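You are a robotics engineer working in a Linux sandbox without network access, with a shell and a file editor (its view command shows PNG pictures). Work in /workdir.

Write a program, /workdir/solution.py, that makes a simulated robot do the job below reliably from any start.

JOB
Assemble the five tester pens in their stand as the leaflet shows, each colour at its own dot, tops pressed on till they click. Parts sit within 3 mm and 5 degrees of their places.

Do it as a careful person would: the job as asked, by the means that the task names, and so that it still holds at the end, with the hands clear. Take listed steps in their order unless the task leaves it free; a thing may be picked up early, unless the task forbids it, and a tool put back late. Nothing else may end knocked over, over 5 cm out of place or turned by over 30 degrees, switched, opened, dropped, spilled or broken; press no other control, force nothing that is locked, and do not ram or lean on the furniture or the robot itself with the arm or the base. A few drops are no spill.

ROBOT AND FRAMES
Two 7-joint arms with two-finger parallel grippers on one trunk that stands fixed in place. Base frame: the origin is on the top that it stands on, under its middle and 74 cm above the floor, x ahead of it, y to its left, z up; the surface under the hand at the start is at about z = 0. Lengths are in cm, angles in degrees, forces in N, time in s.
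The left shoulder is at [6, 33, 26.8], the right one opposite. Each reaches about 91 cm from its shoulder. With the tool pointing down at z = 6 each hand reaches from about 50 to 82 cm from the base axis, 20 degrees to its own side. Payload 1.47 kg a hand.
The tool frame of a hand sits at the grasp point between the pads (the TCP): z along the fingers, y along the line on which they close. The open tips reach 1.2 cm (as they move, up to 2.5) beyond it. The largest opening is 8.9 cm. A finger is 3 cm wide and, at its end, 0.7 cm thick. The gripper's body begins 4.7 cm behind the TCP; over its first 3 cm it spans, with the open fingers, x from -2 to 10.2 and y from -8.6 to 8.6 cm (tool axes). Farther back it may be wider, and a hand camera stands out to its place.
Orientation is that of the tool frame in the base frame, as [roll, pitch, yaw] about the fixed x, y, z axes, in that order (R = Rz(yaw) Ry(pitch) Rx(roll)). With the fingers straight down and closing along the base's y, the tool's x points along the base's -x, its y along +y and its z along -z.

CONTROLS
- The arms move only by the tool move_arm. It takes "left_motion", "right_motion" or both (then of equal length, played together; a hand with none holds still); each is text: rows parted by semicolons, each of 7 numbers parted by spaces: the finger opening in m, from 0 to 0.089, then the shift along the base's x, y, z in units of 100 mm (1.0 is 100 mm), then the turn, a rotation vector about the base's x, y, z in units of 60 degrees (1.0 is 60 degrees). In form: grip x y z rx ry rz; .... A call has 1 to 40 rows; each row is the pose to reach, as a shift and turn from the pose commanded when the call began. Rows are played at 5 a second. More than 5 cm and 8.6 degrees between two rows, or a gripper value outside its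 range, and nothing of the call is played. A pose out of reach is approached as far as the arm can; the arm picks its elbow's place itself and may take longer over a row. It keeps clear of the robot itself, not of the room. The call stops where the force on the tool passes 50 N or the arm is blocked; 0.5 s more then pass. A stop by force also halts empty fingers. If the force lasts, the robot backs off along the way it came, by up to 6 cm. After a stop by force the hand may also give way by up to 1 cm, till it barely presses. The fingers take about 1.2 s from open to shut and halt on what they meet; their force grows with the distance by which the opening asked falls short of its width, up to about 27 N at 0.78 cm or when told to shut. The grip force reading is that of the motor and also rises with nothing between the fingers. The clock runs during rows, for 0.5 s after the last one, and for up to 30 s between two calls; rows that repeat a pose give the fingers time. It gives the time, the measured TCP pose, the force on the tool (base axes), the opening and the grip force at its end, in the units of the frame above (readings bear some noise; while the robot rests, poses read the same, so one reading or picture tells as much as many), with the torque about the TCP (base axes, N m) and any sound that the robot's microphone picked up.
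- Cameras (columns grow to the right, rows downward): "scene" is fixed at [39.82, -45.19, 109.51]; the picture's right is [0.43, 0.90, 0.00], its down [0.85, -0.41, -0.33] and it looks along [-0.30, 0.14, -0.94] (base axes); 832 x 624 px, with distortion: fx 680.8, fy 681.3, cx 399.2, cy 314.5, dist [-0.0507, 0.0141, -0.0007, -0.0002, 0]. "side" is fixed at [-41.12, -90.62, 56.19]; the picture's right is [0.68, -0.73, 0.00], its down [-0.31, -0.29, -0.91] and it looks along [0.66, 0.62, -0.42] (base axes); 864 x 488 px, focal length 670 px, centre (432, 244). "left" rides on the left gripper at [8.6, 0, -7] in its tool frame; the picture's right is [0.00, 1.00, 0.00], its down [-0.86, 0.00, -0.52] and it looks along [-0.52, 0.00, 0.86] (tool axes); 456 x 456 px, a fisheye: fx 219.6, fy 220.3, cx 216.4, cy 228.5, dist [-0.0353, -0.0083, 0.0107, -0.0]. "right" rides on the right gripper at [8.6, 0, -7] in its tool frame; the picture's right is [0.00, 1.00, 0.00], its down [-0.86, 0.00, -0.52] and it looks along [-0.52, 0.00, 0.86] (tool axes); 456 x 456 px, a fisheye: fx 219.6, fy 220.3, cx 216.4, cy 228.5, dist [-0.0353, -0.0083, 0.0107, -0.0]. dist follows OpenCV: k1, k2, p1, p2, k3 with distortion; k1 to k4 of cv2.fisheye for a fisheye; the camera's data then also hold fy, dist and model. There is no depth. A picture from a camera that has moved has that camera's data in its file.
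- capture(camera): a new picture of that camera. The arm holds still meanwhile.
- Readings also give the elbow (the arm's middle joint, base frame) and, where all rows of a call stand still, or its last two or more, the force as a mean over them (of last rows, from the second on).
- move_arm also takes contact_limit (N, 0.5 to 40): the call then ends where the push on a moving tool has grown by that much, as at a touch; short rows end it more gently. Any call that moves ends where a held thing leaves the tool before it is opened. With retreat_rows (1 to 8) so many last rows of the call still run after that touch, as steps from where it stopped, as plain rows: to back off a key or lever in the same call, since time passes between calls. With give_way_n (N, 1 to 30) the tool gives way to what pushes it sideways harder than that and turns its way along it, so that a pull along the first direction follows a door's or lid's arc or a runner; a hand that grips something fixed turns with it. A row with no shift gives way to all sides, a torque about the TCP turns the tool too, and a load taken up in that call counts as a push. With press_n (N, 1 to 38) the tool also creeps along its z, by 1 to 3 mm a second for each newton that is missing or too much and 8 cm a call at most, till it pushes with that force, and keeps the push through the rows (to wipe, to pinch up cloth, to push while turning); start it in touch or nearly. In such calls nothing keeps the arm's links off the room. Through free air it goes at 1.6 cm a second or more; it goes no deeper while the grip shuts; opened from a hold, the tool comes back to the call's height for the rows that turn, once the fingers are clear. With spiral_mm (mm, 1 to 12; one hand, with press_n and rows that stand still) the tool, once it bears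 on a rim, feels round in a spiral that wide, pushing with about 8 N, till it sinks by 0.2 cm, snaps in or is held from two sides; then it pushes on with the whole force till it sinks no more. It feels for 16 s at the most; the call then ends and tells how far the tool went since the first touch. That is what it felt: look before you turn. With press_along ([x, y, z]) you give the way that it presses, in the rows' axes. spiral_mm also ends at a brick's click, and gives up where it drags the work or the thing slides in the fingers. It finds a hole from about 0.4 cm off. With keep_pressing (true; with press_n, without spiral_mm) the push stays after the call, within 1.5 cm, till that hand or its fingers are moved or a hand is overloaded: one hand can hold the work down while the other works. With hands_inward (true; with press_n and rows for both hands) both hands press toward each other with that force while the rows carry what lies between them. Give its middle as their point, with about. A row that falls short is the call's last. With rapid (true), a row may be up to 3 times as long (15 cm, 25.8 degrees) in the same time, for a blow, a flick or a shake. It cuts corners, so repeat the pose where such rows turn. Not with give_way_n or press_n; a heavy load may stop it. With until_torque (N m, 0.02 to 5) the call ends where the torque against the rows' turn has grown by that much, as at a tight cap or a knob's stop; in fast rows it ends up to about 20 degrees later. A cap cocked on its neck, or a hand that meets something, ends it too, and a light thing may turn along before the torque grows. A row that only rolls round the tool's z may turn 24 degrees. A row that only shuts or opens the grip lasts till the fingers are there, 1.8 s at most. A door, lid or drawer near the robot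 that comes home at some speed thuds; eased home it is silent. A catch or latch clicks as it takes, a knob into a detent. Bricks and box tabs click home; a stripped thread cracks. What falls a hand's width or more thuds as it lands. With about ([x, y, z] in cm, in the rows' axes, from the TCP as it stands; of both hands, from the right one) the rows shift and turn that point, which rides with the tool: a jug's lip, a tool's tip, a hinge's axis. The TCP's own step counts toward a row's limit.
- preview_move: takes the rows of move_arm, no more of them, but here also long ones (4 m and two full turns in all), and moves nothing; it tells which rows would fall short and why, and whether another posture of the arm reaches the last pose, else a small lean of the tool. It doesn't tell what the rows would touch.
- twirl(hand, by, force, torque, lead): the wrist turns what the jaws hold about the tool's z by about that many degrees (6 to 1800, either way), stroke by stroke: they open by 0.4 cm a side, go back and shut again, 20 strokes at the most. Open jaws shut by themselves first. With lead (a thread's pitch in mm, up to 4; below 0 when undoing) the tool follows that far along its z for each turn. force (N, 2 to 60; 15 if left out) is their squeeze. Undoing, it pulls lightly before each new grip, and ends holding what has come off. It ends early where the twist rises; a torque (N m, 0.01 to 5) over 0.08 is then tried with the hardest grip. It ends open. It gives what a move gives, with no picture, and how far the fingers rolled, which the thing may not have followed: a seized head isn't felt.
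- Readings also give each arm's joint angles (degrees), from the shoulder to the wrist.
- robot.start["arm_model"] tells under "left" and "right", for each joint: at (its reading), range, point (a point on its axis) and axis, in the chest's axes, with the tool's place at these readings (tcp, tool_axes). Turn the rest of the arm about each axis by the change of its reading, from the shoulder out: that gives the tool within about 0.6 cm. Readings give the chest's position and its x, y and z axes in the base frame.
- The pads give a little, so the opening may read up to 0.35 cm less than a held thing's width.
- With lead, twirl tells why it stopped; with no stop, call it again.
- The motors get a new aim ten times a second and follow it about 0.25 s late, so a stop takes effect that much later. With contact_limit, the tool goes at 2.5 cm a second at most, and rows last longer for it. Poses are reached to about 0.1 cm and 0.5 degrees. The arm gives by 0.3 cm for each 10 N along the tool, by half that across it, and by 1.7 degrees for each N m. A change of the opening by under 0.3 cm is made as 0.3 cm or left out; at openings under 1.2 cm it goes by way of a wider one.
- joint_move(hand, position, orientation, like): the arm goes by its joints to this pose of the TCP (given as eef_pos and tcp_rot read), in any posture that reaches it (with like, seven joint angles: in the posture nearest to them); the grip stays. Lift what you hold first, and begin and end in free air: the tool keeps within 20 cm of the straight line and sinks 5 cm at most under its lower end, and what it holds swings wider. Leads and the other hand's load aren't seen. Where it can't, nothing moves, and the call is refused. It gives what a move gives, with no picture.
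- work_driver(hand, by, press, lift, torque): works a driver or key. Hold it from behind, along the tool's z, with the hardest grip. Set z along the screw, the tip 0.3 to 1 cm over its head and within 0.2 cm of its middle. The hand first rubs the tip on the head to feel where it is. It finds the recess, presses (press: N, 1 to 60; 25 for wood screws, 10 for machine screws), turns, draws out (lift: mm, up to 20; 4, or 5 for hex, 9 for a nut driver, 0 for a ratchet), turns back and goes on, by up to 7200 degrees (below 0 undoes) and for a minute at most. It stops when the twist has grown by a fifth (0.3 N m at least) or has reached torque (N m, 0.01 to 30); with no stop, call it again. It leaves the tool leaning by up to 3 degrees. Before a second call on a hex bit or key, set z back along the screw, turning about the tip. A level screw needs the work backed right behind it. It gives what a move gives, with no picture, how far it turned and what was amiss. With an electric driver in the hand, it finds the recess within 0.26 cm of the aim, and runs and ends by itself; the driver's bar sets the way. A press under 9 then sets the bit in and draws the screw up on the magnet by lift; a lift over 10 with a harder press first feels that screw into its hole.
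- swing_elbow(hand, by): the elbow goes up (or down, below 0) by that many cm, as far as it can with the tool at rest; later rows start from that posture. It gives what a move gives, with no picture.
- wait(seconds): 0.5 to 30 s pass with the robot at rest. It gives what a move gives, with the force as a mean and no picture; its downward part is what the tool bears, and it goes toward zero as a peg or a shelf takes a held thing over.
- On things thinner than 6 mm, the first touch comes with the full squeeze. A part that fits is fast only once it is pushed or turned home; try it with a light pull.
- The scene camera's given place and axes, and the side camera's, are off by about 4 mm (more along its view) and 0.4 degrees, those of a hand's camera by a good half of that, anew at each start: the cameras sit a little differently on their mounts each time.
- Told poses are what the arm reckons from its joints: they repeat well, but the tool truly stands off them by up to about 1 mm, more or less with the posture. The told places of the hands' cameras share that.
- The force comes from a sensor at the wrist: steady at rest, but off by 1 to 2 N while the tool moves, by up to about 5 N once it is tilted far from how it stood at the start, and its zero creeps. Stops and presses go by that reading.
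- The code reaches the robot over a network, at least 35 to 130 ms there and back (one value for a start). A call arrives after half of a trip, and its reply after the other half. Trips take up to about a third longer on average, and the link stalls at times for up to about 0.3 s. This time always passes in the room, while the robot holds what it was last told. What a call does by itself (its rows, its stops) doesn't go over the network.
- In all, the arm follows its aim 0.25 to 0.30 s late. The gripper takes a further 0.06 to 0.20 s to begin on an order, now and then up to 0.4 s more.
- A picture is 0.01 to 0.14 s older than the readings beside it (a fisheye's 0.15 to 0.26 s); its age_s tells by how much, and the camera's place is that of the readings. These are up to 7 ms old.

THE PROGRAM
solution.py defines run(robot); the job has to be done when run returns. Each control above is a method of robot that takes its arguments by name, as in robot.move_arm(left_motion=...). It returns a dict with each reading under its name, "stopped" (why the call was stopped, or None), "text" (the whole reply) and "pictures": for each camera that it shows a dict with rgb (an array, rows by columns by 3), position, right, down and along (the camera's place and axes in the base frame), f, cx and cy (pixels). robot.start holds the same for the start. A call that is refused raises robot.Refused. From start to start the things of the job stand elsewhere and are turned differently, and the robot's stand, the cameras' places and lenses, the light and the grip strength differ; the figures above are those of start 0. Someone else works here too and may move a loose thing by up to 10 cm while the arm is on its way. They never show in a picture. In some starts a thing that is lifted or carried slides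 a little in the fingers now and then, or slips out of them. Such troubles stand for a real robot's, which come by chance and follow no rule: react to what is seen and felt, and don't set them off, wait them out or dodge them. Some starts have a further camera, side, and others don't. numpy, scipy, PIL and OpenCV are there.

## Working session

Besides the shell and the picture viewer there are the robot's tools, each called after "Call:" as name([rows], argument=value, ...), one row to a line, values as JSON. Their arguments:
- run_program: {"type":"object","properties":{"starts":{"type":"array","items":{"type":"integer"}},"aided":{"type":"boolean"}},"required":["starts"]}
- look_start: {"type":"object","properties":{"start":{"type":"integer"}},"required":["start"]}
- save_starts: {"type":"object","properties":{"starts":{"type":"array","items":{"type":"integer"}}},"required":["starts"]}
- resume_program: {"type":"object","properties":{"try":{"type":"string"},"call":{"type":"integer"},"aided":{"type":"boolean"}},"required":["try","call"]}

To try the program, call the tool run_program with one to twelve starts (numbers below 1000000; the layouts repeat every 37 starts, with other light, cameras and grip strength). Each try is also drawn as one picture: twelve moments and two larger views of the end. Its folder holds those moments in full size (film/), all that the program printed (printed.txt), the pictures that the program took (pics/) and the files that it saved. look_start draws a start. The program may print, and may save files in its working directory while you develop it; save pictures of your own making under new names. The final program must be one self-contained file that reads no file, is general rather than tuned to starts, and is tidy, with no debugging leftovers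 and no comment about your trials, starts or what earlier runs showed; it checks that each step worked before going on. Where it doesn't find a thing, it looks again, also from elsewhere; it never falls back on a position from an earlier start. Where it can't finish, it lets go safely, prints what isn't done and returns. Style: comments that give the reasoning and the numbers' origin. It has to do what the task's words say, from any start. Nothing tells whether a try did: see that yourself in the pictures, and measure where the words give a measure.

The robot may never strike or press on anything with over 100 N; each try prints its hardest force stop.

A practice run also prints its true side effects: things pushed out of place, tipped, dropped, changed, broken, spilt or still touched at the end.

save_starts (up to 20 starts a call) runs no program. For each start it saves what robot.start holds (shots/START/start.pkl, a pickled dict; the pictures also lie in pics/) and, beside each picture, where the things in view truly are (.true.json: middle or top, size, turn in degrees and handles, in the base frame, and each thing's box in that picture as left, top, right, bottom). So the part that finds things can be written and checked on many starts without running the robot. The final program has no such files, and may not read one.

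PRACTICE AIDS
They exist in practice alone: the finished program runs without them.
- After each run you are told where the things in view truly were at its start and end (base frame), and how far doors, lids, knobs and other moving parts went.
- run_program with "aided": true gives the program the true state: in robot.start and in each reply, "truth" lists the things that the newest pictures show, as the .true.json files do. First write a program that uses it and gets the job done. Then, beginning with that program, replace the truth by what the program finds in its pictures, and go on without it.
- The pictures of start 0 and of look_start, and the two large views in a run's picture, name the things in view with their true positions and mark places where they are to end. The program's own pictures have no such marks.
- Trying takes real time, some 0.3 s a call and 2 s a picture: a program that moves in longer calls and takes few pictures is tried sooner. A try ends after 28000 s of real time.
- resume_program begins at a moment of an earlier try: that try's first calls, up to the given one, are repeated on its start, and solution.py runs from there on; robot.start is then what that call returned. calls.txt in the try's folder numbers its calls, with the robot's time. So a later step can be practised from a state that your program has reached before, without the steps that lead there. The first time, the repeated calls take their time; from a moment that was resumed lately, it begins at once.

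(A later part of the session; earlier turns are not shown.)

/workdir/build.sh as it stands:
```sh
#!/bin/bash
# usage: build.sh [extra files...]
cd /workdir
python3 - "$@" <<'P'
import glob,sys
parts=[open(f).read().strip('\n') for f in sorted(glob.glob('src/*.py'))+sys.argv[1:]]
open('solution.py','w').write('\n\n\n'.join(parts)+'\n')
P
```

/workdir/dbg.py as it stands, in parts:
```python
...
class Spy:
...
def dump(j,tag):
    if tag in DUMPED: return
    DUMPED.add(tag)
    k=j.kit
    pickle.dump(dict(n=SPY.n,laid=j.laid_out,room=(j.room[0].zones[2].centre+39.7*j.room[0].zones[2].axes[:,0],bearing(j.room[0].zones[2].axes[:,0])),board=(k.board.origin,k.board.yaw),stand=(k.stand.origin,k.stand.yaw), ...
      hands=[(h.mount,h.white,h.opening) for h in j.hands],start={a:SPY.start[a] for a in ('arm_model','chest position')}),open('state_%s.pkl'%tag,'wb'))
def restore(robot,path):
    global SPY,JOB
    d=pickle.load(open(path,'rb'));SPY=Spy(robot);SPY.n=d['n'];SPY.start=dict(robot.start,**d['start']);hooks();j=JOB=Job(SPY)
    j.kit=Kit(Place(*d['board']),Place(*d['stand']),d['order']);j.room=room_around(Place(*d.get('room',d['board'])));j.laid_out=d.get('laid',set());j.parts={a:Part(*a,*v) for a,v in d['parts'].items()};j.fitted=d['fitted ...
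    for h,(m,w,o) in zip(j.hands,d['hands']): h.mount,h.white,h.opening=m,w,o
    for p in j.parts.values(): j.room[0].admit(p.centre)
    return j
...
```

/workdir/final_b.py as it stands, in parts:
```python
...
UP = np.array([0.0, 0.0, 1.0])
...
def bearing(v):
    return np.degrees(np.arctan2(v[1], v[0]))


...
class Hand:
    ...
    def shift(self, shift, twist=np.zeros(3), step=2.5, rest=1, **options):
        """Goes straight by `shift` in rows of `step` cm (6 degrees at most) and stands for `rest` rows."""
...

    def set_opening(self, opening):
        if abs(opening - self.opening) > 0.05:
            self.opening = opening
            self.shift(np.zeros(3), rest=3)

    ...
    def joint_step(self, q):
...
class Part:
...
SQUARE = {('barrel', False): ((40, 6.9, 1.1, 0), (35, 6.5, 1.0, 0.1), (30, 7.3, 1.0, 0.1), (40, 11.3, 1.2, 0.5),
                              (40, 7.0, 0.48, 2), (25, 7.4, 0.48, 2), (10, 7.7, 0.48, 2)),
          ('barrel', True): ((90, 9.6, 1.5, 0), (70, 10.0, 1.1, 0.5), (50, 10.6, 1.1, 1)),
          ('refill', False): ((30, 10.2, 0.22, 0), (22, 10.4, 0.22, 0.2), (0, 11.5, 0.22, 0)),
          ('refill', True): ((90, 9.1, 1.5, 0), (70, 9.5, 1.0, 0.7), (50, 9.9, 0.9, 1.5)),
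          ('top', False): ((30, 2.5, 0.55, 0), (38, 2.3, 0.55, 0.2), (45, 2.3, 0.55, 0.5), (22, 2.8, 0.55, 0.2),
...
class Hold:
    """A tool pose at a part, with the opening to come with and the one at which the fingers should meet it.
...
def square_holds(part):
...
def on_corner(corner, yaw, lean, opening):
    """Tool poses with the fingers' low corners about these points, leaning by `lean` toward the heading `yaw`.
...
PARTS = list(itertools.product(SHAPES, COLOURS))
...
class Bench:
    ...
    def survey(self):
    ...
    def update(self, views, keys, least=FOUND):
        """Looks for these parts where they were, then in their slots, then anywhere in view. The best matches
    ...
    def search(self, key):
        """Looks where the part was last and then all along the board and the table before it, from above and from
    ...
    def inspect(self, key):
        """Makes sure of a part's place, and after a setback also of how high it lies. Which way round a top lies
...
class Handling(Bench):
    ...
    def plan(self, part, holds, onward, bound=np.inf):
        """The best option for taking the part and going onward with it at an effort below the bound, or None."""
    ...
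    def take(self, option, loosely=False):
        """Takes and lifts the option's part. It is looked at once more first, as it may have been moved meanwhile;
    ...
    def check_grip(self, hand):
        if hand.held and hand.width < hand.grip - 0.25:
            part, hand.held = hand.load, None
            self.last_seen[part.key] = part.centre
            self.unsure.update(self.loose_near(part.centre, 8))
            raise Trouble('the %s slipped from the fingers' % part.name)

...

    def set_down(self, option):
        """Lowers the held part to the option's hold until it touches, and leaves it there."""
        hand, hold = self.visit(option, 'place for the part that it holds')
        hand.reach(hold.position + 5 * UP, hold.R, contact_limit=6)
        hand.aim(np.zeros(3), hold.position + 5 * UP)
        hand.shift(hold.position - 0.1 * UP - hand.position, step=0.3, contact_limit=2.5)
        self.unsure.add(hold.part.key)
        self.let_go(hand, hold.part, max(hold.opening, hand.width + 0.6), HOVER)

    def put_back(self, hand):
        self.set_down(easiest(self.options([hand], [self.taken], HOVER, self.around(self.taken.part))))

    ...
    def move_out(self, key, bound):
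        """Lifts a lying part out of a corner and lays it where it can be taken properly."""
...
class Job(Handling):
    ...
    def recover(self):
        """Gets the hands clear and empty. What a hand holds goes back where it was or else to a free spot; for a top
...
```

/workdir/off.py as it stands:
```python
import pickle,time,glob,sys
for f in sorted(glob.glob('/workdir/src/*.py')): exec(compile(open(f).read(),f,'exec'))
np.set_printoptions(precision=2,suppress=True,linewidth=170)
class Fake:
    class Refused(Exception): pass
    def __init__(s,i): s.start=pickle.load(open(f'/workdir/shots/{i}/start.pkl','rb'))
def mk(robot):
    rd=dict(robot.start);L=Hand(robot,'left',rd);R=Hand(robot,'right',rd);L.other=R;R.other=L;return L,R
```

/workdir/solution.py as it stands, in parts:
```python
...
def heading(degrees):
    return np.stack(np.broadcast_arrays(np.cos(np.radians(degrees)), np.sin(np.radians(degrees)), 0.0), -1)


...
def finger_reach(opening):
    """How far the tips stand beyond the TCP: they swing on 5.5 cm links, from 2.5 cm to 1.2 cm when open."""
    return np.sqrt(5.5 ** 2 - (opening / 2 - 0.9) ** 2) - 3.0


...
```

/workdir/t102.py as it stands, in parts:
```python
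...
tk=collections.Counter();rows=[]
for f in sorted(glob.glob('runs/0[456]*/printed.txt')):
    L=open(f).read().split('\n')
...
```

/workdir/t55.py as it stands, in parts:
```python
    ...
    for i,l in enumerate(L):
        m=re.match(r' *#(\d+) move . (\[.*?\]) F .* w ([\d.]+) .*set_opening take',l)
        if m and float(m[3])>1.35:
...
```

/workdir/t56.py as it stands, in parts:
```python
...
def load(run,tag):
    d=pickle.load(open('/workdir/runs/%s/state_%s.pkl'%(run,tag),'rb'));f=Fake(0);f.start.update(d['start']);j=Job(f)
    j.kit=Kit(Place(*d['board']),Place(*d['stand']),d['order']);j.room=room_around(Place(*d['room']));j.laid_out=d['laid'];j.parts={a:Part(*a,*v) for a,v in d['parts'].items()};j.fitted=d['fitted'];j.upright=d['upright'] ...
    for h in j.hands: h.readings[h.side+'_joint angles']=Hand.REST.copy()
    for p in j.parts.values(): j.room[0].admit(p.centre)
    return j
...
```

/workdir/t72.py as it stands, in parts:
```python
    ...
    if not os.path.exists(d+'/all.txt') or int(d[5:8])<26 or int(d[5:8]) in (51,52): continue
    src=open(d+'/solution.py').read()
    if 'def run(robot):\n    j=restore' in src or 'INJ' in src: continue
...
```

```bash
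cd /workdir && cp final_b.py solution.py && cat > t121.py <<'P'
import glob,re,collections,numpy as np
rows=[]
for f in sorted(glob.glob('runs/0[4-7]*/all.txt')):
    if int(f[5:8])<47: continue
    L=[l for l in open(f).read().split('\n') if l.startswith('  #')]
    P=open(f.replace('all.txt','printed.txt')).read()
    if 'INJ' in P or 'inj' in open(f.replace('all.txt','solution.py')).read()[-3000:]: continue
    for i,l in enumerate(L):
        if ' set_opening take ' in l:
            w=float(re.search(r' w ([\d.]+)',l).group(1));n=int(l.split()[0][1:])
            ws=[];end='?'
            for m in L[i+1:]:
                if ' set_opening ' in m: end=m.split(' set_opening ')[1].split()[0];break
                ws.append((float(re.search(r' w ([\d.]+)',m).group(1)),m.split()[1],'left the tool' in m,m))
            sl=[k for k,x in enumerate(ws) if x[2] or x[0]<ws[0][0]-.25]
            kind='fit' if any(' feel ' in x[3] for x in ws) else 'down' if any('set_down' in x[3] for x in ws) else 'none'
            rows.append((f[5:-8],n,w,ws[0][0] if ws else None,kind,sl[:1],ws[sl[0]][1] if sl else '',[x[0] for x in ws[:sl[0]+2]] if sl else ''))
C=collections.Counter()
for r in rows:
    w=r[2];c='refill' if .4<w<.8 else 'side' if 1.0<w<1.4 else 'diag<2.5' if 1.4<=w<2.5 else 'diag<3.3' if 2.5<=w<3.3 else 'end<3.5' if 3.3<=w<3.52 else 'end' if w>=3.52 else 'x'
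    C[c,r[4],bool(r[5])]+=1
    if r[5] and w>.4: print(*r)
for k in sorted(C): print(k,C[k])
P
python3 t121.py | cut -c1-170
```

```text
047_start129 510 3.48 3.48 none [1] join [3.48, 0.0, 0.0]
047_start130 404 3.6 3.6 none [1] join [3.6, 0.0, 0.0]
048_start116 500 1.23 0.36 none [0] move [0.36, 0.36]
048_start131 462 3.47 3.47 down [6] move [3.47, 3.47, 3.47, 3.47, 3.47, 3.47, 1.25]
049_start124 466 1.23 1.23 none [1] join [1.23, 0.44, 0.44]
049_start145 472 3.6 3.6 none [1] join [3.6, 0.0, 0.0]
049_start145 544 3.6 3.6 down [5] join [3.6, 3.6, 3.6, 3.6, 3.6, 1.68, 0.0]
049_start147 544 3.6 3.6 down [2] move [3.6, 3.6, 0.0, 0.0]
053_start185 412 1.23 1.23 none [1] join [1.23, 0.49, 0.49]
053_start185 728 2.87 0.0 none [0] move [0.0, 0.0]
053_start217 614 3.51 3.51 none [3] join [3.51, 3.51, 3.51, 0.0, 0.0]
053_start217 647 1.25 1.25 none [12] join [1.25, 1.25, 1.25, 1.25, 1.25, 1.25, 1.25, 1.25, 1.25, 1.25, 1.25, 1.25, 0.39, 0.39]
054_start261 380 1.25 0.29 none [0] move [0.29, 0.29]
054_start287 748 1.24 1.24 down [2] move [1.24, 1.24, 0.0, 0.0]
058_start222 410 1.24 1.24 fit [14] move [1.24, 1.24, 1.24, 1.24, 1.24, 1.24, 1.24, 1.24, 1.24, 1.24, 1.24, 1.24, 1.24, 1.2, 0.0, 0.0]
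058_start222 567 3.6 3.6 none [1] join [3.6, 0.0, 0.0]
058_start222 647 1.24 1.24 none [3] join [1.24, 1.24, 1.24, 0.36, 0.36]
058_start222 875 1.24 0.32 none [0] move [0.32, 0.32]
058_start298 435 3.57 3.57 none [4] join [3.57, 3.57, 3.57, 3.57, 0.0, 0.0]
060_start367 408 1.22 0.37 none [0] move [0.37, 0.37]
061_start333 670 2.93 0.0 none [0] move [0.0, 0.0]
062_start374 372 1.22 1.22 none [2] join [1.22, 1.22, 0.4, 0.4]
065_start435 746 3.6 0.24 none [0] move [0.24, 0.0]
070_start584 986 1.24 0.36 none [0] move [0.36, 0.36]
071_start573 80 3.44 0.0 none [0] move [0.0, 0.0]
071_start573 119 3.52 3.52 none [1] join [3.52, 0.0, 0.0]
('diag<2.5', 'down', False) 1
('diag<2.5', 'none', False) 32
('diag<3.3', 'down', False) 1
('diag<3.3', 'none', False) 1
('diag<3.3', 'none', True) 2
('end', 'down', False) 138
('end', 'down', True) 2
('end', 'none', True) 6
('end<3.5', 'down', False) 8
('end<3.5', 'down', True) 1
('end<3.5', 'none', True) 3
('refill', 'fit', False) 479
('refill', 'none', False) 12
('side', 'down', False) 236
('side', 'down', True) 1
('side', 'fit', False) 966
('side', 'fit', True) 1
('side', 'none', True) 10
('x', 'none', False) 21
```

```bash
cd /workdir && cat > t122.py <<'P'
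import glob,re,pickle,numpy as np,collections
from off import *
np.set_printoptions(precision=2,suppress=True)
out=[]
for f in sorted(glob.glob('runs/0[4-7]*/all.txt')):
    if int(f[5:8])<47 or f[5:8] in('071','072'): continue
    if 'inj' in open(f.replace('all.txt','solution.py')).read()[-3000:]: continue
    try: log=pickle.load(open(f.replace('all.txt','log.pkl'),'rb'))
    except Exception: continue
    L=[l for l in open(f).read().split('\n') if l.startswith('  #')]
    for i,l in enumerate(L):
        if ' set_opening take ' not in l: continue
        w=float(re.search(r' w ([\d.]+)',l).group(1));n=int(l.split()[0][1:])
        g=[e for e in log if e['tag']=='glance' and e['n']<n]
        if not g or not g[-1]['cur'] or g[-1]['cur'][0]!='top': continue
        g=g[-1];t=g['truth'].get(g['cur'][1]+' top')
        if not t or t['tilt']<45: continue
        ws=[];fit=False
        for m in L[i+1:]:
            if ' set_opening ' in m: break
            ws.append(float(re.search(r' w ([\d.]+)',m).group(1)));fit|=' feel ' in m
        if not ws or w<1: continue
        slip=next((k for k,x in enumerate(ws) if x<w-.25),None)
        p=np.array(eval(re.search(r'\[.*?\]',l).group(0)));R=g['R']
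        c=(np.array(t['centre'])-p)@R;lean=np.degrees(np.arccos(-R[2,2]))
        ax=heading(t['yaw']+90);a=ax@R
        out.append(dict(run=f[5:-8],n=n,w=w,slip=slip,fit=fit,c=c,lean=lean,yaw=t['yaw'],R=R,p=p,centre=t['centre'],N=len(ws),tilt=t['tilt']))
pickle.dump(out,open('takes.pkl','wb'));print(len(out))
P
OMP_NUM_THREADS=1 python3 t122.py; cat > t123.py <<'P'
import pickle,numpy as np
from off import *
np.set_printoptions(precision=2,suppress=True)
T=pickle.load(open('takes.pkl','rb'))
for t in T:
    t['bite']=finger_reach(t['w'])-t['c'][2];t['side']=1.5-abs(t['c'][0])
    t['slant']=np.degrees(np.arcsin(min(1,abs(heading(t['yaw'])@t['R'][:,1]))))
for t in T:
    if t['slip'] is not None: print(t['run'],t['n'],'w',t['w'],'at',t['slip'],'lean %.0f bite %.2f side %.2f slant %.0f tilt %d'%(t['lean'],t['bite'],t['side'],t['slant'],t['tilt']))
for name,sel in (('end',lambda t:t['w']>2),('side',lambda t:t['w']<2)):
    S=[t for t in T if sel(t) and t['slip'] is None]
    print(name,len(S))
    for k in ('lean','bite','side','slant'): print('  ',k,np.percentile([t[k] for t in S],[0,2,10,25,50,75,90,100]))
P
OMP_NUM_THREADS=1 python3 t123.py
```

```text
702
047_start129 510 w 3.48 at 1 lean 10 bite 0.24 side 1.00 slant 24 tilt 90
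047_start130 404 w 3.6 at 1 lean 10 bite 0.08 side 0.48 slant 15 tilt 90
047_start136 801 w 1.84 at 0 lean 25 bite 0.19 side 0.46 slant 58 tilt 90
048_start112 512 w 1.16 at 0 lean 25 bite 0.22 side 0.63 slant 19 tilt 90
048_start116 500 w 1.23 at 0 lean 30 bite 0.06 side 0.80 slant 89 tilt 90
048_start131 462 w 3.47 at 6 lean 0 bite 0.47 side 0.74 slant 25 tilt 90
049_start124 466 w 1.23 at 1 lean 22 bite 0.03 side 1.13 slant 90 tilt 90
049_start145 472 w 3.6 at 1 lean 18 bite 0.25 side 0.75 slant 13 tilt 90
049_start145 544 w 3.6 at 5 lean 10 bite 0.12 side 0.81 slant 1 tilt 90
049_start147 544 w 3.6 at 2 lean 10 bite 0.06 side 0.96 slant 1 tilt 90
053_start185 412 w 1.23 at 1 lean 22 bite 0.07 side 1.12 slant 89 tilt 90
053_start185 728 w 2.87 at 0 lean 10 bite -0.16 side 0.64 slant 16 tilt 90
053_start217 614 w 3.51 at 3 lean 0 bite 0.47 side 0.88 slant 18 tilt 89
053_start217 647 w 1.25 at 12 lean 0 bite 0.55 side 0.92 slant 84 tilt 90
054_start287 748 w 1.24 at 2 lean 10 bite 0.26 side 1.36 slant 53 tilt 90
058_start222 410 w 1.24 at 14 lean 22 bite 0.08 side 1.06 slant 86 tilt 90
058_start222 567 w 3.6 at 1 lean 0 bite 0.49 side 0.93 slant 13 tilt 90
058_start222 647 w 1.24 at 3 lean 22 bite 0.09 side 0.99 slant 90 tilt 90
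058_start222 875 w 1.24 at 0 lean 22 bite -0.01 side 1.22 slant 90 tilt 90
058_start298 435 w 3.57 at 4 lean 0 bite 0.47 side 1.09 slant 15 tilt 90
061_start333 670 w 2.93 at 0 lean 10 bite -0.21 side 0.57 slant 16 tilt 90
065_start435 746 w 3.6 at 0 lean 18 bite 0.27 side 0.60 slant 2 tilt 90
070_start584 986 w 1.24 at 0 lean 22 bite 0.04 side 1.18 slant 90 tilt 90
end 161
   lean [ 0.    0.1   0.14  0.28 10.   18.1  29.9  45.3 ]
   bite [-8.3  -7.43 -2.83  0.21  0.32  0.44  0.48  0.53]
   side [-24.97  -5.32   0.23   0.42   0.71   0.96   1.18   1.48]
   slant [ 0.    0.17  0.93  2.82 11.1  16.2  33.34 89.77]
side 513
   lean [ 0.    0.1   0.14  0.3  22.   30.2  39.7  45.2 ]
   bite [-0.25 -0.09 -0.02  0.05  0.14  0.43  0.48  0.91]
   side [-0.28  0.19  0.43  0.71  0.87  1.09  1.19  1.5 ]
   slant [15.   27.22 41.92 85.1  89.3  89.71 89.83 90.  ]
```

```bash
cd /workdir && cat > t124.py <<'P'
import glob,pickle,numpy as np,collections
from off import *
np.set_printoptions(precision=2,suppress=True)
T=pickle.load(open('takes.pkl','rb'));slips=collections.Counter(t['run'] for t in T if t['slip'] is not None)
C=collections.Counter()
for t in T:
    if t['w']<2: C['fit' if t['fit'] or abs(t['lean']-22)<1.5 else 'x',int(round(t['lean'])),t['slip'] is not None]+=1
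print(sorted((k,v) for k,v in C.items() if v>3 or k[2]))
big=collections.defaultdict(list)
for run in sorted({t['run'] for t in T}):
    for e in pickle.load(open('runs/%s/log.pkl'%run,'rb')):
        if e['held'] and e['tag']=='fit':
            (k,c),tip,ax=e['held'];t=e['truth'].get('%s %s'%(c,k))
            if t:
                d=(np.array(t['centre'])-e['position'])@e['R']-Part(k,c,tip,ax).centre
                big[k,run in slips].append((np.linalg.norm(d),run,e['n'],d,t['tilt']))
for k in sorted(big):
    v=sorted(big[k],key=lambda x:-x[0]);print(k,len(v),np.percentile([x[0] for x in v],[50,90,99,100]),[(x[1][4:],x[2],x[3].round(1).tolist(),x[4]) for x in v[:3]])
P
OMP_NUM_THREADS=1 python3 t124.py
```

```text
[(('fit', 0, False), 62), (('fit', 22, False), 108), (('fit', 22, True), 6), (('fit', 30, False), 72), (('fit', 38, False), 52), (('fit', 45, False), 26), (('x', 0, False), 93), (('x', 0, True), 1), (('x', 10, False), 48), (('x', 10, True), 1), (('x', 18, False), 9), (('x', 25, True), 2), (('x', 30, True), 1), (('x', 32, False), 10), (('x', 40, False), 29)]
('barrel', False) 400 [0.15 0.24 0.34 0.4 ] [('start419', 157, [-0.4, -0.0, -0.0], 1), ('start419', 112, [-0.4, -0.1, 0.1], 1), ('start419', 132, [-0.3, -0.0, 0.1], 1)]
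('barrel', True) 75 [0.13 0.19 0.25 0.25] [('start147', 76, [-0.2, 0.0, -0.0], 1), ('start287', 96, [-0.2, -0.0, 0.0], 1), ('start185', 159, [-0.2, -0.0, -0.0], 1)]
('refill', False) 399 [0.1  0.17 0.29 0.34] [('start419', 306, [0.2, -0.2, 0.2], 1), ('start419', 270, [0.2, -0.2, 0.1], 1), ('start204', 328, [-0.2, -0.2, -0.0], 0)]
('refill', True) 80 [0.1  0.17 0.24 0.24] [('start112', 327, [0.2, -0.0, 0.2], 2), ('start145', 337, [0.1, -0.0, -0.2], 1), ('start129', 294, [-0.1, -0.0, 0.2], 1)]
('top', False) 404 [0.11 0.2  0.29 0.38] [('start123', 458, [0.2, 0.1, -0.3], 19), ('start584', 626, [0.2, -0.0, 0.3], 1), ('start132', 467, [-0.3, 0.0, 0.1], 0)]
('top', True) 85 [0.11 0.2  0.3  0.39] [('start584', 794, [0.4, 0.0, -0.0], 180), ('start435', 866, [-0.1, -0.1, 0.3], 1), ('start287', 380, [-0.2, 0.0, 0.1], 0)]
```

```bash
cd /workdir && cat > exp.py <<'P'
def run(robot):
    j=restore(robot,'/workdir/runs/078_start618/state_top.pkl');h=j.hands[1];h.opening=0
    def show(tag):
        c=robot.capture(camera='right');t={t['name']:t for t in c.get('truth',[])}.get('orange pen top')
        print(tag,h.readings['time_s'],h.position,'w',h.width,t and ((t['centre']-h.position)@h.R,t['tilt'],t['yaw']))
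    show('start');h.shift(12*UP);show('up');q0=h.q
    for i in range(24):
        d=np.array([[0,0,0,0,0,0,80],[0,0,0,0,0,0,0],[0,0,0,0,0,-40,0],[0,0,0,0,0,0,0],[0,0,0,0,50,0,0],[0,0,0,0,0,0,0],[20,0,0,0,0,0,0],[0]*7][i%8])
        try: h.joint_step(q0+d)
        except Trouble as t: print(t)
        if i%4==3 or h.width<3: show('j%d'%i)
        if h.width<3: break
P
./build.sh dbg.py exp.py
```

```text
(no output)
```

Call:
resume_program(try="077_start618", call=499, aided=true)

```text
start 618: the program ran to its end; ended at 831 s after 17 calls; force stops 0; side effects: none; picture: runs/086_start618/film.png
truly, at the start (base frame, cm): black pen barrel middle [26.9, 7.4, 2.7], turned -90.0 degrees; bare black refill middle [30.5, -36.4, 6.6], turned -90.0 degrees; blue pen barrel middle [26.9, 20.0, 2.7], turned -90.0 degrees; bare blue refill middle [30.5, -48.8, 6.6], turned -90.0 degrees; red pen barrel middle [26.9, 11.6, 2.7], turned -90.0 degrees; bare red refill middle [30.5, -40.4, 6.6], turned -90.0 degrees; green pen barrel middle [26.9, 3.2, 2.7], turned -90.0 degrees; bare green refill middle [30.5, -32.2, 6.6], turned -90.0 degrees; orange pen barrel middle [26.9, 15.8, 2.7], turned -90.0 degrees; bare orange refill middle [30.5, -44.7, 6.6], turned -90.0 degrees; black pen top middle [22.6, -40.5, 3.5], turned -90.0 degrees; blue pen top middle [22.6, -44.7, 3.5], turned -90.0 degrees; red pen top middle [32.0, -56.4, 0.6], turned 105.0 degrees; green pen top middle [22.6, -32.1, 3.5], turned -90.0 degrees; orange pen top middle [26.8, -37.6, 1.5], turned 153.0 degrees; tester pen leaflet middle [51.0, -4.8, 13.3], turned -95.0 degrees
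truly, at the end (base frame, cm): black pen barrel middle [26.5, -6.1, 7.4], turned -158.0 degrees; bare black refill middle [26.6, -6.2, 6.9], turned 167.0 degrees; blue pen barrel middle [26.6, -10.3, 7.4], turned -154.0 degrees; bare blue refill middle [26.6, -10.4, 6.9], turned -32.0 degrees; red pen barrel middle [26.5, -14.5, 7.4], turned -110.0 degrees; bare red refill middle [26.5, -14.5, 6.9], turned -52.0 degrees; green pen barrel middle [26.6, -18.6, 7.4], turned -151.0 degrees; bare green refill middle [26.6, -18.6, 6.9], turned -50.0 degrees; orange pen barrel middle [26.5, -22.8, 7.4], turned -146.0 degrees; bare orange refill middle [26.5, -22.9, 6.9], turned -45.0 degrees; black pen top middle [26.5, -6.1, 14.3], turned -156.0 degrees; blue pen top middle [26.6, -10.3, 14.3], turned 170.0 degrees; red pen top middle [26.5, -14.5, 14.3], turned 78.0 degrees; green pen top middle [26.6, -18.6, 14.3], turned -49.0 degrees; orange pen top middle [27.0, -28.2, 1.6], turned -76.0 degrees; pen tester stand middle [25.8, -14.5, 3.4], turned -90.0 degrees
start 809.6 [ 26.8  -37.41  11.49] w 3.48 (array([ 0.09, -0.02,  1.99]), 91, 146.0)
up 811.5 [ 26.76 -37.4   23.53] w 3.48 (array([ 0.03, -0.01,  2.03]), 91, 146.0)
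  #347 other posture [ -96.  -48.   48.  141. -145. -118.  119.] [ -23.  -21.    6.  134. -149.  -95.  163.]
j3 819.8 [ 26.81 -37.45  23.51] w 3.48 (array([0.08, 0.04, 2.01]), 91, 147.0)
j7 825.6 [ 26.85 -37.46  23.49] w 3.48 (array([0.04, 0.02, 1.99]), 91, 146.0)
  #355 other posture [ -96.  -48.   48.  141. -145. -118.  119.] [ -67.  -30.   40.  132. -152.  -88.  148.]
  #355 join r [25.6, -29.12, 29.61] F [-0.3, -0.7, 0.3] w 0.0 ['heard: thud', 'stopped (right hand): the held thing left the tool; the commanded pose is now the measured one']
the right arm was stopped on its way
j10 831.2 [ 25.6  -29.12  29.61] w 0.0 (array([ 5.09,  6.04, 26.93]), 95, -84.0)
```

```bash
cd /workdir && cat > shake.py <<'P'
RNG=np.random.default_rng()
def end_holds(part,lean,depth):
    hs=[]
    for sgn in (1,-1):
      for side in (90,-90):
        yaw=np.array([bearing(part.axis)+side]);L=np.array([sgn*max(lean,.1)])
        mid=-1.5 if lean<5 else -0.45
        pos,R=on_corner(part.centre-heading(yaw)*mid-depth*UP,yaw,L,np.array([3.6]))
        hs.append(Hold(part,pos[0],R[0],4.3,3.6,0,(lean,sgn,side)))
    return hs
def trial(j,key,kind):
    p=j.parts[key]
    if kind[0]=='end': holds=end_holds(p,*kind[1:])
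    else:
        SQUARE['top',False]=((*kind[1:],0),);holds=square_holds(p)
    o=j.plan(p,holds,lambda s:s,30)
    if not o: return None
    h=o.hand;stage='take'
    try:
        j.take(o,loosely=kind[0]=='end');w=h.width;stage='zig'
        rows=[]
        for k in range(24):
            s=(k%4 in(1,2))*1.;rows.append('%.4f %.3f %.3f %.3f %.3f %.3f 0'%(h.opening/100,.15*s*(k%8>3),.15*s*(k%8<4),.3*(k%4>1),.1*s*(k%8>3),.1*s*(k%8<4)))
        rows.append('%.4f 0 0 0 0 0 0'%(h.opening/100))
        h.readings.update(h.robot.move_arm(**{h.side+'_motion':'; '.join(rows)}));j.check_grip(h)
        q0=h.q;stage='joint'
        for d in (1,0,1,0):
            q=q0.copy();q[6]-=d*45*np.sign(q0[6]);h.joint_step(q);j.check_grip(h)
        stage='down';j.put_back(h);return 'ok'
    except Trouble as t:
        try: j.check_grip(h)
        except Trouble: pass
        r=stage+('-lost' if not h.held and ('slipped' in str(t) or 'stopped' in str(t)) else '-x');j.recover();j.unsure.add(key);return r
def run(robot):
    global SPY,JOB,print
    SPY=Spy(robot);j=JOB=Job(SPY);real=print;print=lambda *a,**k:None
    res=collections.defaultdict(collections.Counter);t0=time.time();row=SQUARE['top',False]
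    try:
        j.survey();keys=[k for k in PARTS if k[0]=='top' and k in j.parts and not j.parts[k].upright];n=0
        for key in keys:
            try:
                for _ in range(3):
                    j.inspect(key);j.prospects={};SQUARE['top',False]=row
                    if j.move_out(key,30): break
                fails=0
                while time.time()-t0<LIMIT and fails<len(KINDS):
                    if n%8==0 or r!='ok': j.inspect(key)
                    kind=KINDS[n%len(KINDS)];n+=1;r=trial(j,key,kind);res[kind][r]+=1;fails=0 if r=='ok' else fails+1
                    if fails==3: j.inspect(key);j.prospects={};SQUARE['top',False]=row;j.move_out(key,30)
            except Trouble as t: real(key,t);j.recover()
            if time.time()-t0>LIMIT: break
    except Exception: real(traceback.format_exc()[-700:])
    for k in KINDS: real(k,dict(res[k]))
    open('all.txt','w').write('\n'.join(SPY.all))
P
cat > exp.py <<'P'
LIMIT=900
KINDS=[('side',22,2.8,.55),('side',22,2.8,.4),('side',30,2.5,.4),('side',45,2.3,.4),('side',0,3.9,.25),('end',0,.55),('end',0,.25),('end',18,.55)]
P
./build.sh dbg.py shake.py exp.py
```

```text
(no output)
```

Call:
run_program(starts=[605,606], aided=true)

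```text
start 605: the program ran to its end; ended at 2251 s after 1159 calls; force stops 0; side effects: none; picture: runs/087_start605/film.png
truly, at the start (base frame, cm): black pen barrel middle [31.9, 27.4, 2.7], turned -90.0 degrees; bare black refill middle [35.5, -16.3, 6.6], turned -90.0 degrees; blue pen barrel middle [31.9, 40.0, 2.7], turned -90.0 degrees; bare blue refill middle [35.5, -28.8, 6.6], turned -90.0 degrees; red pen barrel middle [31.9, 31.6, 2.7], turned -90.0 degrees; bare red refill middle [35.5, -20.4, 6.6], turned -90.0 degrees; green pen barrel middle [31.9, 23.2, 2.7], turned -90.0 degrees; bare green refill middle [35.5, -12.1, 6.6], turned -90.0 degrees; orange pen barrel middle [31.9, 35.8, 2.7], turned -90.0 degrees; bare orange refill middle [35.5, -24.6, 6.6], turned -90.0 degrees; black pen top middle [32.4, -19.8, 1.5], turned 42.0 degrees; blue pen top middle [24.2, -21.5, 1.5], turned 50.0 degrees; red pen top middle [24.2, -29.6, 1.5], turned -43.0 degrees; green pen top middle [27.6, -12.1, 3.5], turned -90.0 degrees; orange pen top middle [24.4, -17.8, 1.5], turned 33.0 degrees; pen tester stand middle [30.8, 5.5, 3.4], turned -90.0 degrees
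truly, at the end (base frame, cm): black pen barrel middle [31.9, 27.4, 2.7], turned -90.0 degrees; bare black refill middle [35.5, -16.3, 6.6], turned -90.0 degrees; blue pen barrel middle [31.9, 40.0, 2.7], turned -90.0 degrees; bare blue refill middle [35.5, -28.9, 6.6], turned -90.0 degrees; red pen barrel middle [31.9, 31.6, 2.7], turned -90.0 degrees; bare red refill middle [35.5, -20.4, 6.6], turned -90.0 degrees; green pen barrel middle [31.9, 23.2, 2.7], turned -90.0 degrees; bare green refill middle [35.5, -12.1, 6.6], turned -90.0 degrees; orange pen barrel middle [31.9, 35.8, 2.7], turned -90.0 degrees; bare orange refill middle [35.5, -24.7, 6.6], turned -90.0 degrees; black pen top middle [19.6, -10.1, 0.6], turned 99.0 degrees; blue pen top middle [24.2, -21.5, 1.5], turned 50.0 degrees; red pen top middle [24.2, -29.6, 1.5], turned -43.0 degrees; green pen top middle [27.6, -12.1, 3.5], turned -90.0 degrees; orange pen top middle [24.4, -17.8, 1.5], turned 33.0 degrees; pen parts board middle [31.8, 5.5, 2.6], turned -90.0 degrees
('side', 22, 2.8, 0.55) {'ok': 8}
('side', 22, 2.8, 0.4) {'ok': 8}
('side', 30, 2.5, 0.4) {None: 3, 'ok': 5}
('side', 45, 2.3, 0.4) {'ok': 4, None: 3}
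('side', 0, 3.9, 0.25) {'ok': 7}
('end', 0, 0.55) {'ok': 7}
('end', 0, 0.25) {'ok': 7}
('end', 18, 0.55) {'ok': 7}

start 606: the program ran to its end; ended at 2221 s after 1184 calls; force stops 0; side effects: none; picture: runs/087_start606/film.png
truly, at the start (base frame, cm): black pen barrel middle [31.9, 27.4, 2.7], turned -90.0 degrees; bare black refill middle [35.5, -16.3, 6.6], turned -90.0 degrees; blue pen barrel middle [31.9, 40.0, 2.7], turned -90.0 degrees; bare blue refill middle [35.5, -28.8, 6.6], turned -90.0 degrees; red pen barrel middle [31.9, 31.6, 2.7], turned -90.0 degrees; bare red refill middle [35.5, -20.4, 6.6], turned -90.0 degrees; green pen barrel middle [31.9, 23.2, 2.7], turned -90.0 degrees; bare green refill middle [35.5, -12.1, 6.6], turned -90.0 degrees; orange pen barrel middle [31.9, 35.8, 2.7], turned -90.0 degrees; bare orange refill middle [35.5, -24.6, 6.6], turned -90.0 degrees; black pen top middle [31.3, -21.6, 1.5], turned -33.0 degrees; blue pen top middle [25.1, -23.9, 1.5], turned -6.0 degrees; red pen top middle [24.6, -28.4, 1.5], turned -27.0 degrees; green pen top middle [27.6, -12.1, 3.5], turned -90.0 degrees; orange pen top middle [27.6, -16.3, 3.5], turned -90.0 degrees; pen tester stand middle [30.8, 5.5, 3.4], turned -90.0 degrees
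truly, at the end (base frame, cm): black pen barrel middle [31.9, 27.4, 2.7], turned -90.0 degrees; bare black refill middle [35.5, -16.3, 6.6], turned -90.0 degrees; blue pen barrel middle [31.9, 40.0, 2.7], turned -90.0 degrees; bare blue refill middle [35.5, -28.8, 6.6], turned -90.0 degrees; red pen barrel middle [31.9, 31.6, 2.7], turned -90.0 degrees; bare red refill middle [35.5, -20.4, 6.6], turned -90.0 degrees; green pen barrel middle [31.9, 23.2, 2.7], turned -90.0 degrees; bare green refill middle [35.5, -12.1, 6.6], turned -90.0 degrees; orange pen barrel middle [31.9, 35.8, 2.7], turned -90.0 degrees; bare orange refill middle [35.5, -24.6, 6.6], turned -90.0 degrees; black pen top middle [23.3, -11.7, 1.5], turned -78.0 degrees; blue pen top middle [25.1, -23.9, 1.5], turned -6.0 degrees; red pen top middle [24.6, -28.4, 1.5], turned -27.0 degrees; green pen top middle [27.6, -12.1, 3.5], turned -90.0 degrees; orange pen top middle [27.6, -16.3, 3.5], turned -90.0 degrees; pen parts board middle [31.8, 5.5, 2.6], turned -90.0 degrees
('side', 22, 2.8, 0.55) {'joint-lost': 1, 'ok': 7}
('side', 22, 2.8, 0.4) {None: 1, 'ok': 6, 'joint-lost': 1}
('side', 30, 2.5, 0.4) {'ok': 8}
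('side', 45, 2.3, 0.4) {None: 2, 'ok': 6}
('side', 0, 3.9, 0.25) {None: 1, 'ok': 7}
('end', 0, 0.55) {None: 1, 'ok': 6}
('end', 0, 0.25) {'ok': 6, 'joint-lost': 1}
('end', 18, 0.55) {'ok': 7}
```

```bash
cd /workdir; ls; wc -l src/*; cat build.sh res.sh
```

```text
__pycache__
a.txt
aid.py
b.txt
build.sh
cal.pkl
chk.py
data.py
dbg.py
dir.pkl
e1.py
e2.py
e3.py
e4.py
e5.py
e6.py
ed.py
exp.py
exp_collect.py
final_a.py
final_b.py
fix.pkl
inj.py
inj2.py
job0.py
k0.py
kin0.py
lib0.py
o0.pkl
o0.txt
o1.pkl
o1.txt
off.py
pics
probe.py
probe2.py
res.sh
res2.sh
runs
saved.py
shake.py
shots
solution.py
src
src_026
src_039
src_044
src_047
src_050
src_054
src_058
src_063
src_068
src_076
st.py
start0
t1.py
t10.py
t100.py
t101.py
t102.py
t103.py
t104.py
t105.py
t106.py
t107.py
t108.py
t109.py
t11.py
t110.py
t111.py
t12.py
t120.py
t121.py
t122.py
t123.py
t124.py
t13.py
t14.py
t15.py
t16.py
t17.py
t18.py
t19.py
t2.py
t20.py
t21.py
t22.py
t23.py
t24.py
t25.py
t26.py
t27.py
t28.py
t29.py
t3.py
t30.py
t31.py
t32.py
t33.py
t34.py
t35.py
t4.py
t40.py
t41.py
t42.py
t43.py
t44.py
t45.py
t46.py
t47.py
t48.py
t49.py
t5.py
t50.py
t51.py
t52.py
t53.py
t54.py
t55.py
t56.py
t57.py
t6.py
t60.py
t61.py
t62.py
t63.py
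t7.py
t70.py
t71.py
t72.py
t73.py
t74.py
t75.py
t76.py
t77.py
t8.py
t80.py
t81.py
t82.py
t83.py
t84.py
t85.py
t86.py
t87.py
t9.py
t90.py
t91.py
t92.py
t93.py
t94.py
t95.py
takes.pkl
truth.py
tw.py
up.py
v
    18 src/00_head.py
   102 src/10_geometry.py
   133 src/20_body.py
   218 src/30_motion.py
    49 src/40_parts.py
   108 src/45_kit.py
   190 src/50_holds.py
   406 src/60_seeing.py
   291 src/70_bench.py
   258 src/80_handling.py
   255 src/85_job.py
     9 src/90_run.py
  2037 total
#!/bin/bash
# usage: build.sh [extra files...]
cd /workdir
python3 - "$@" <<'P'
import glob,sys
parts=[open(f).read().strip('\n') for f in sorted(glob.glob('src/*.py'))+sys.argv[1:]]
open('solution.py','w').write('\n\n\n'.join(parts)+'\n')
P
#!/bin/bash
# res.sh run tag : build a program that resumes from a dumped state
cat > exp.py <<P
def run(robot):
    j=restore(robot,'/workdir/runs/$1/state_$2.pkl')
    def f():
        while j.pending(): j.advance(j.pending())
    finish(f)
P
./build.sh dbg.py exp.py
python3 -c "import pickle;print(pickle.load(open('/workdir/runs/$1/state_$2.pkl','rb'))['n'])"
```

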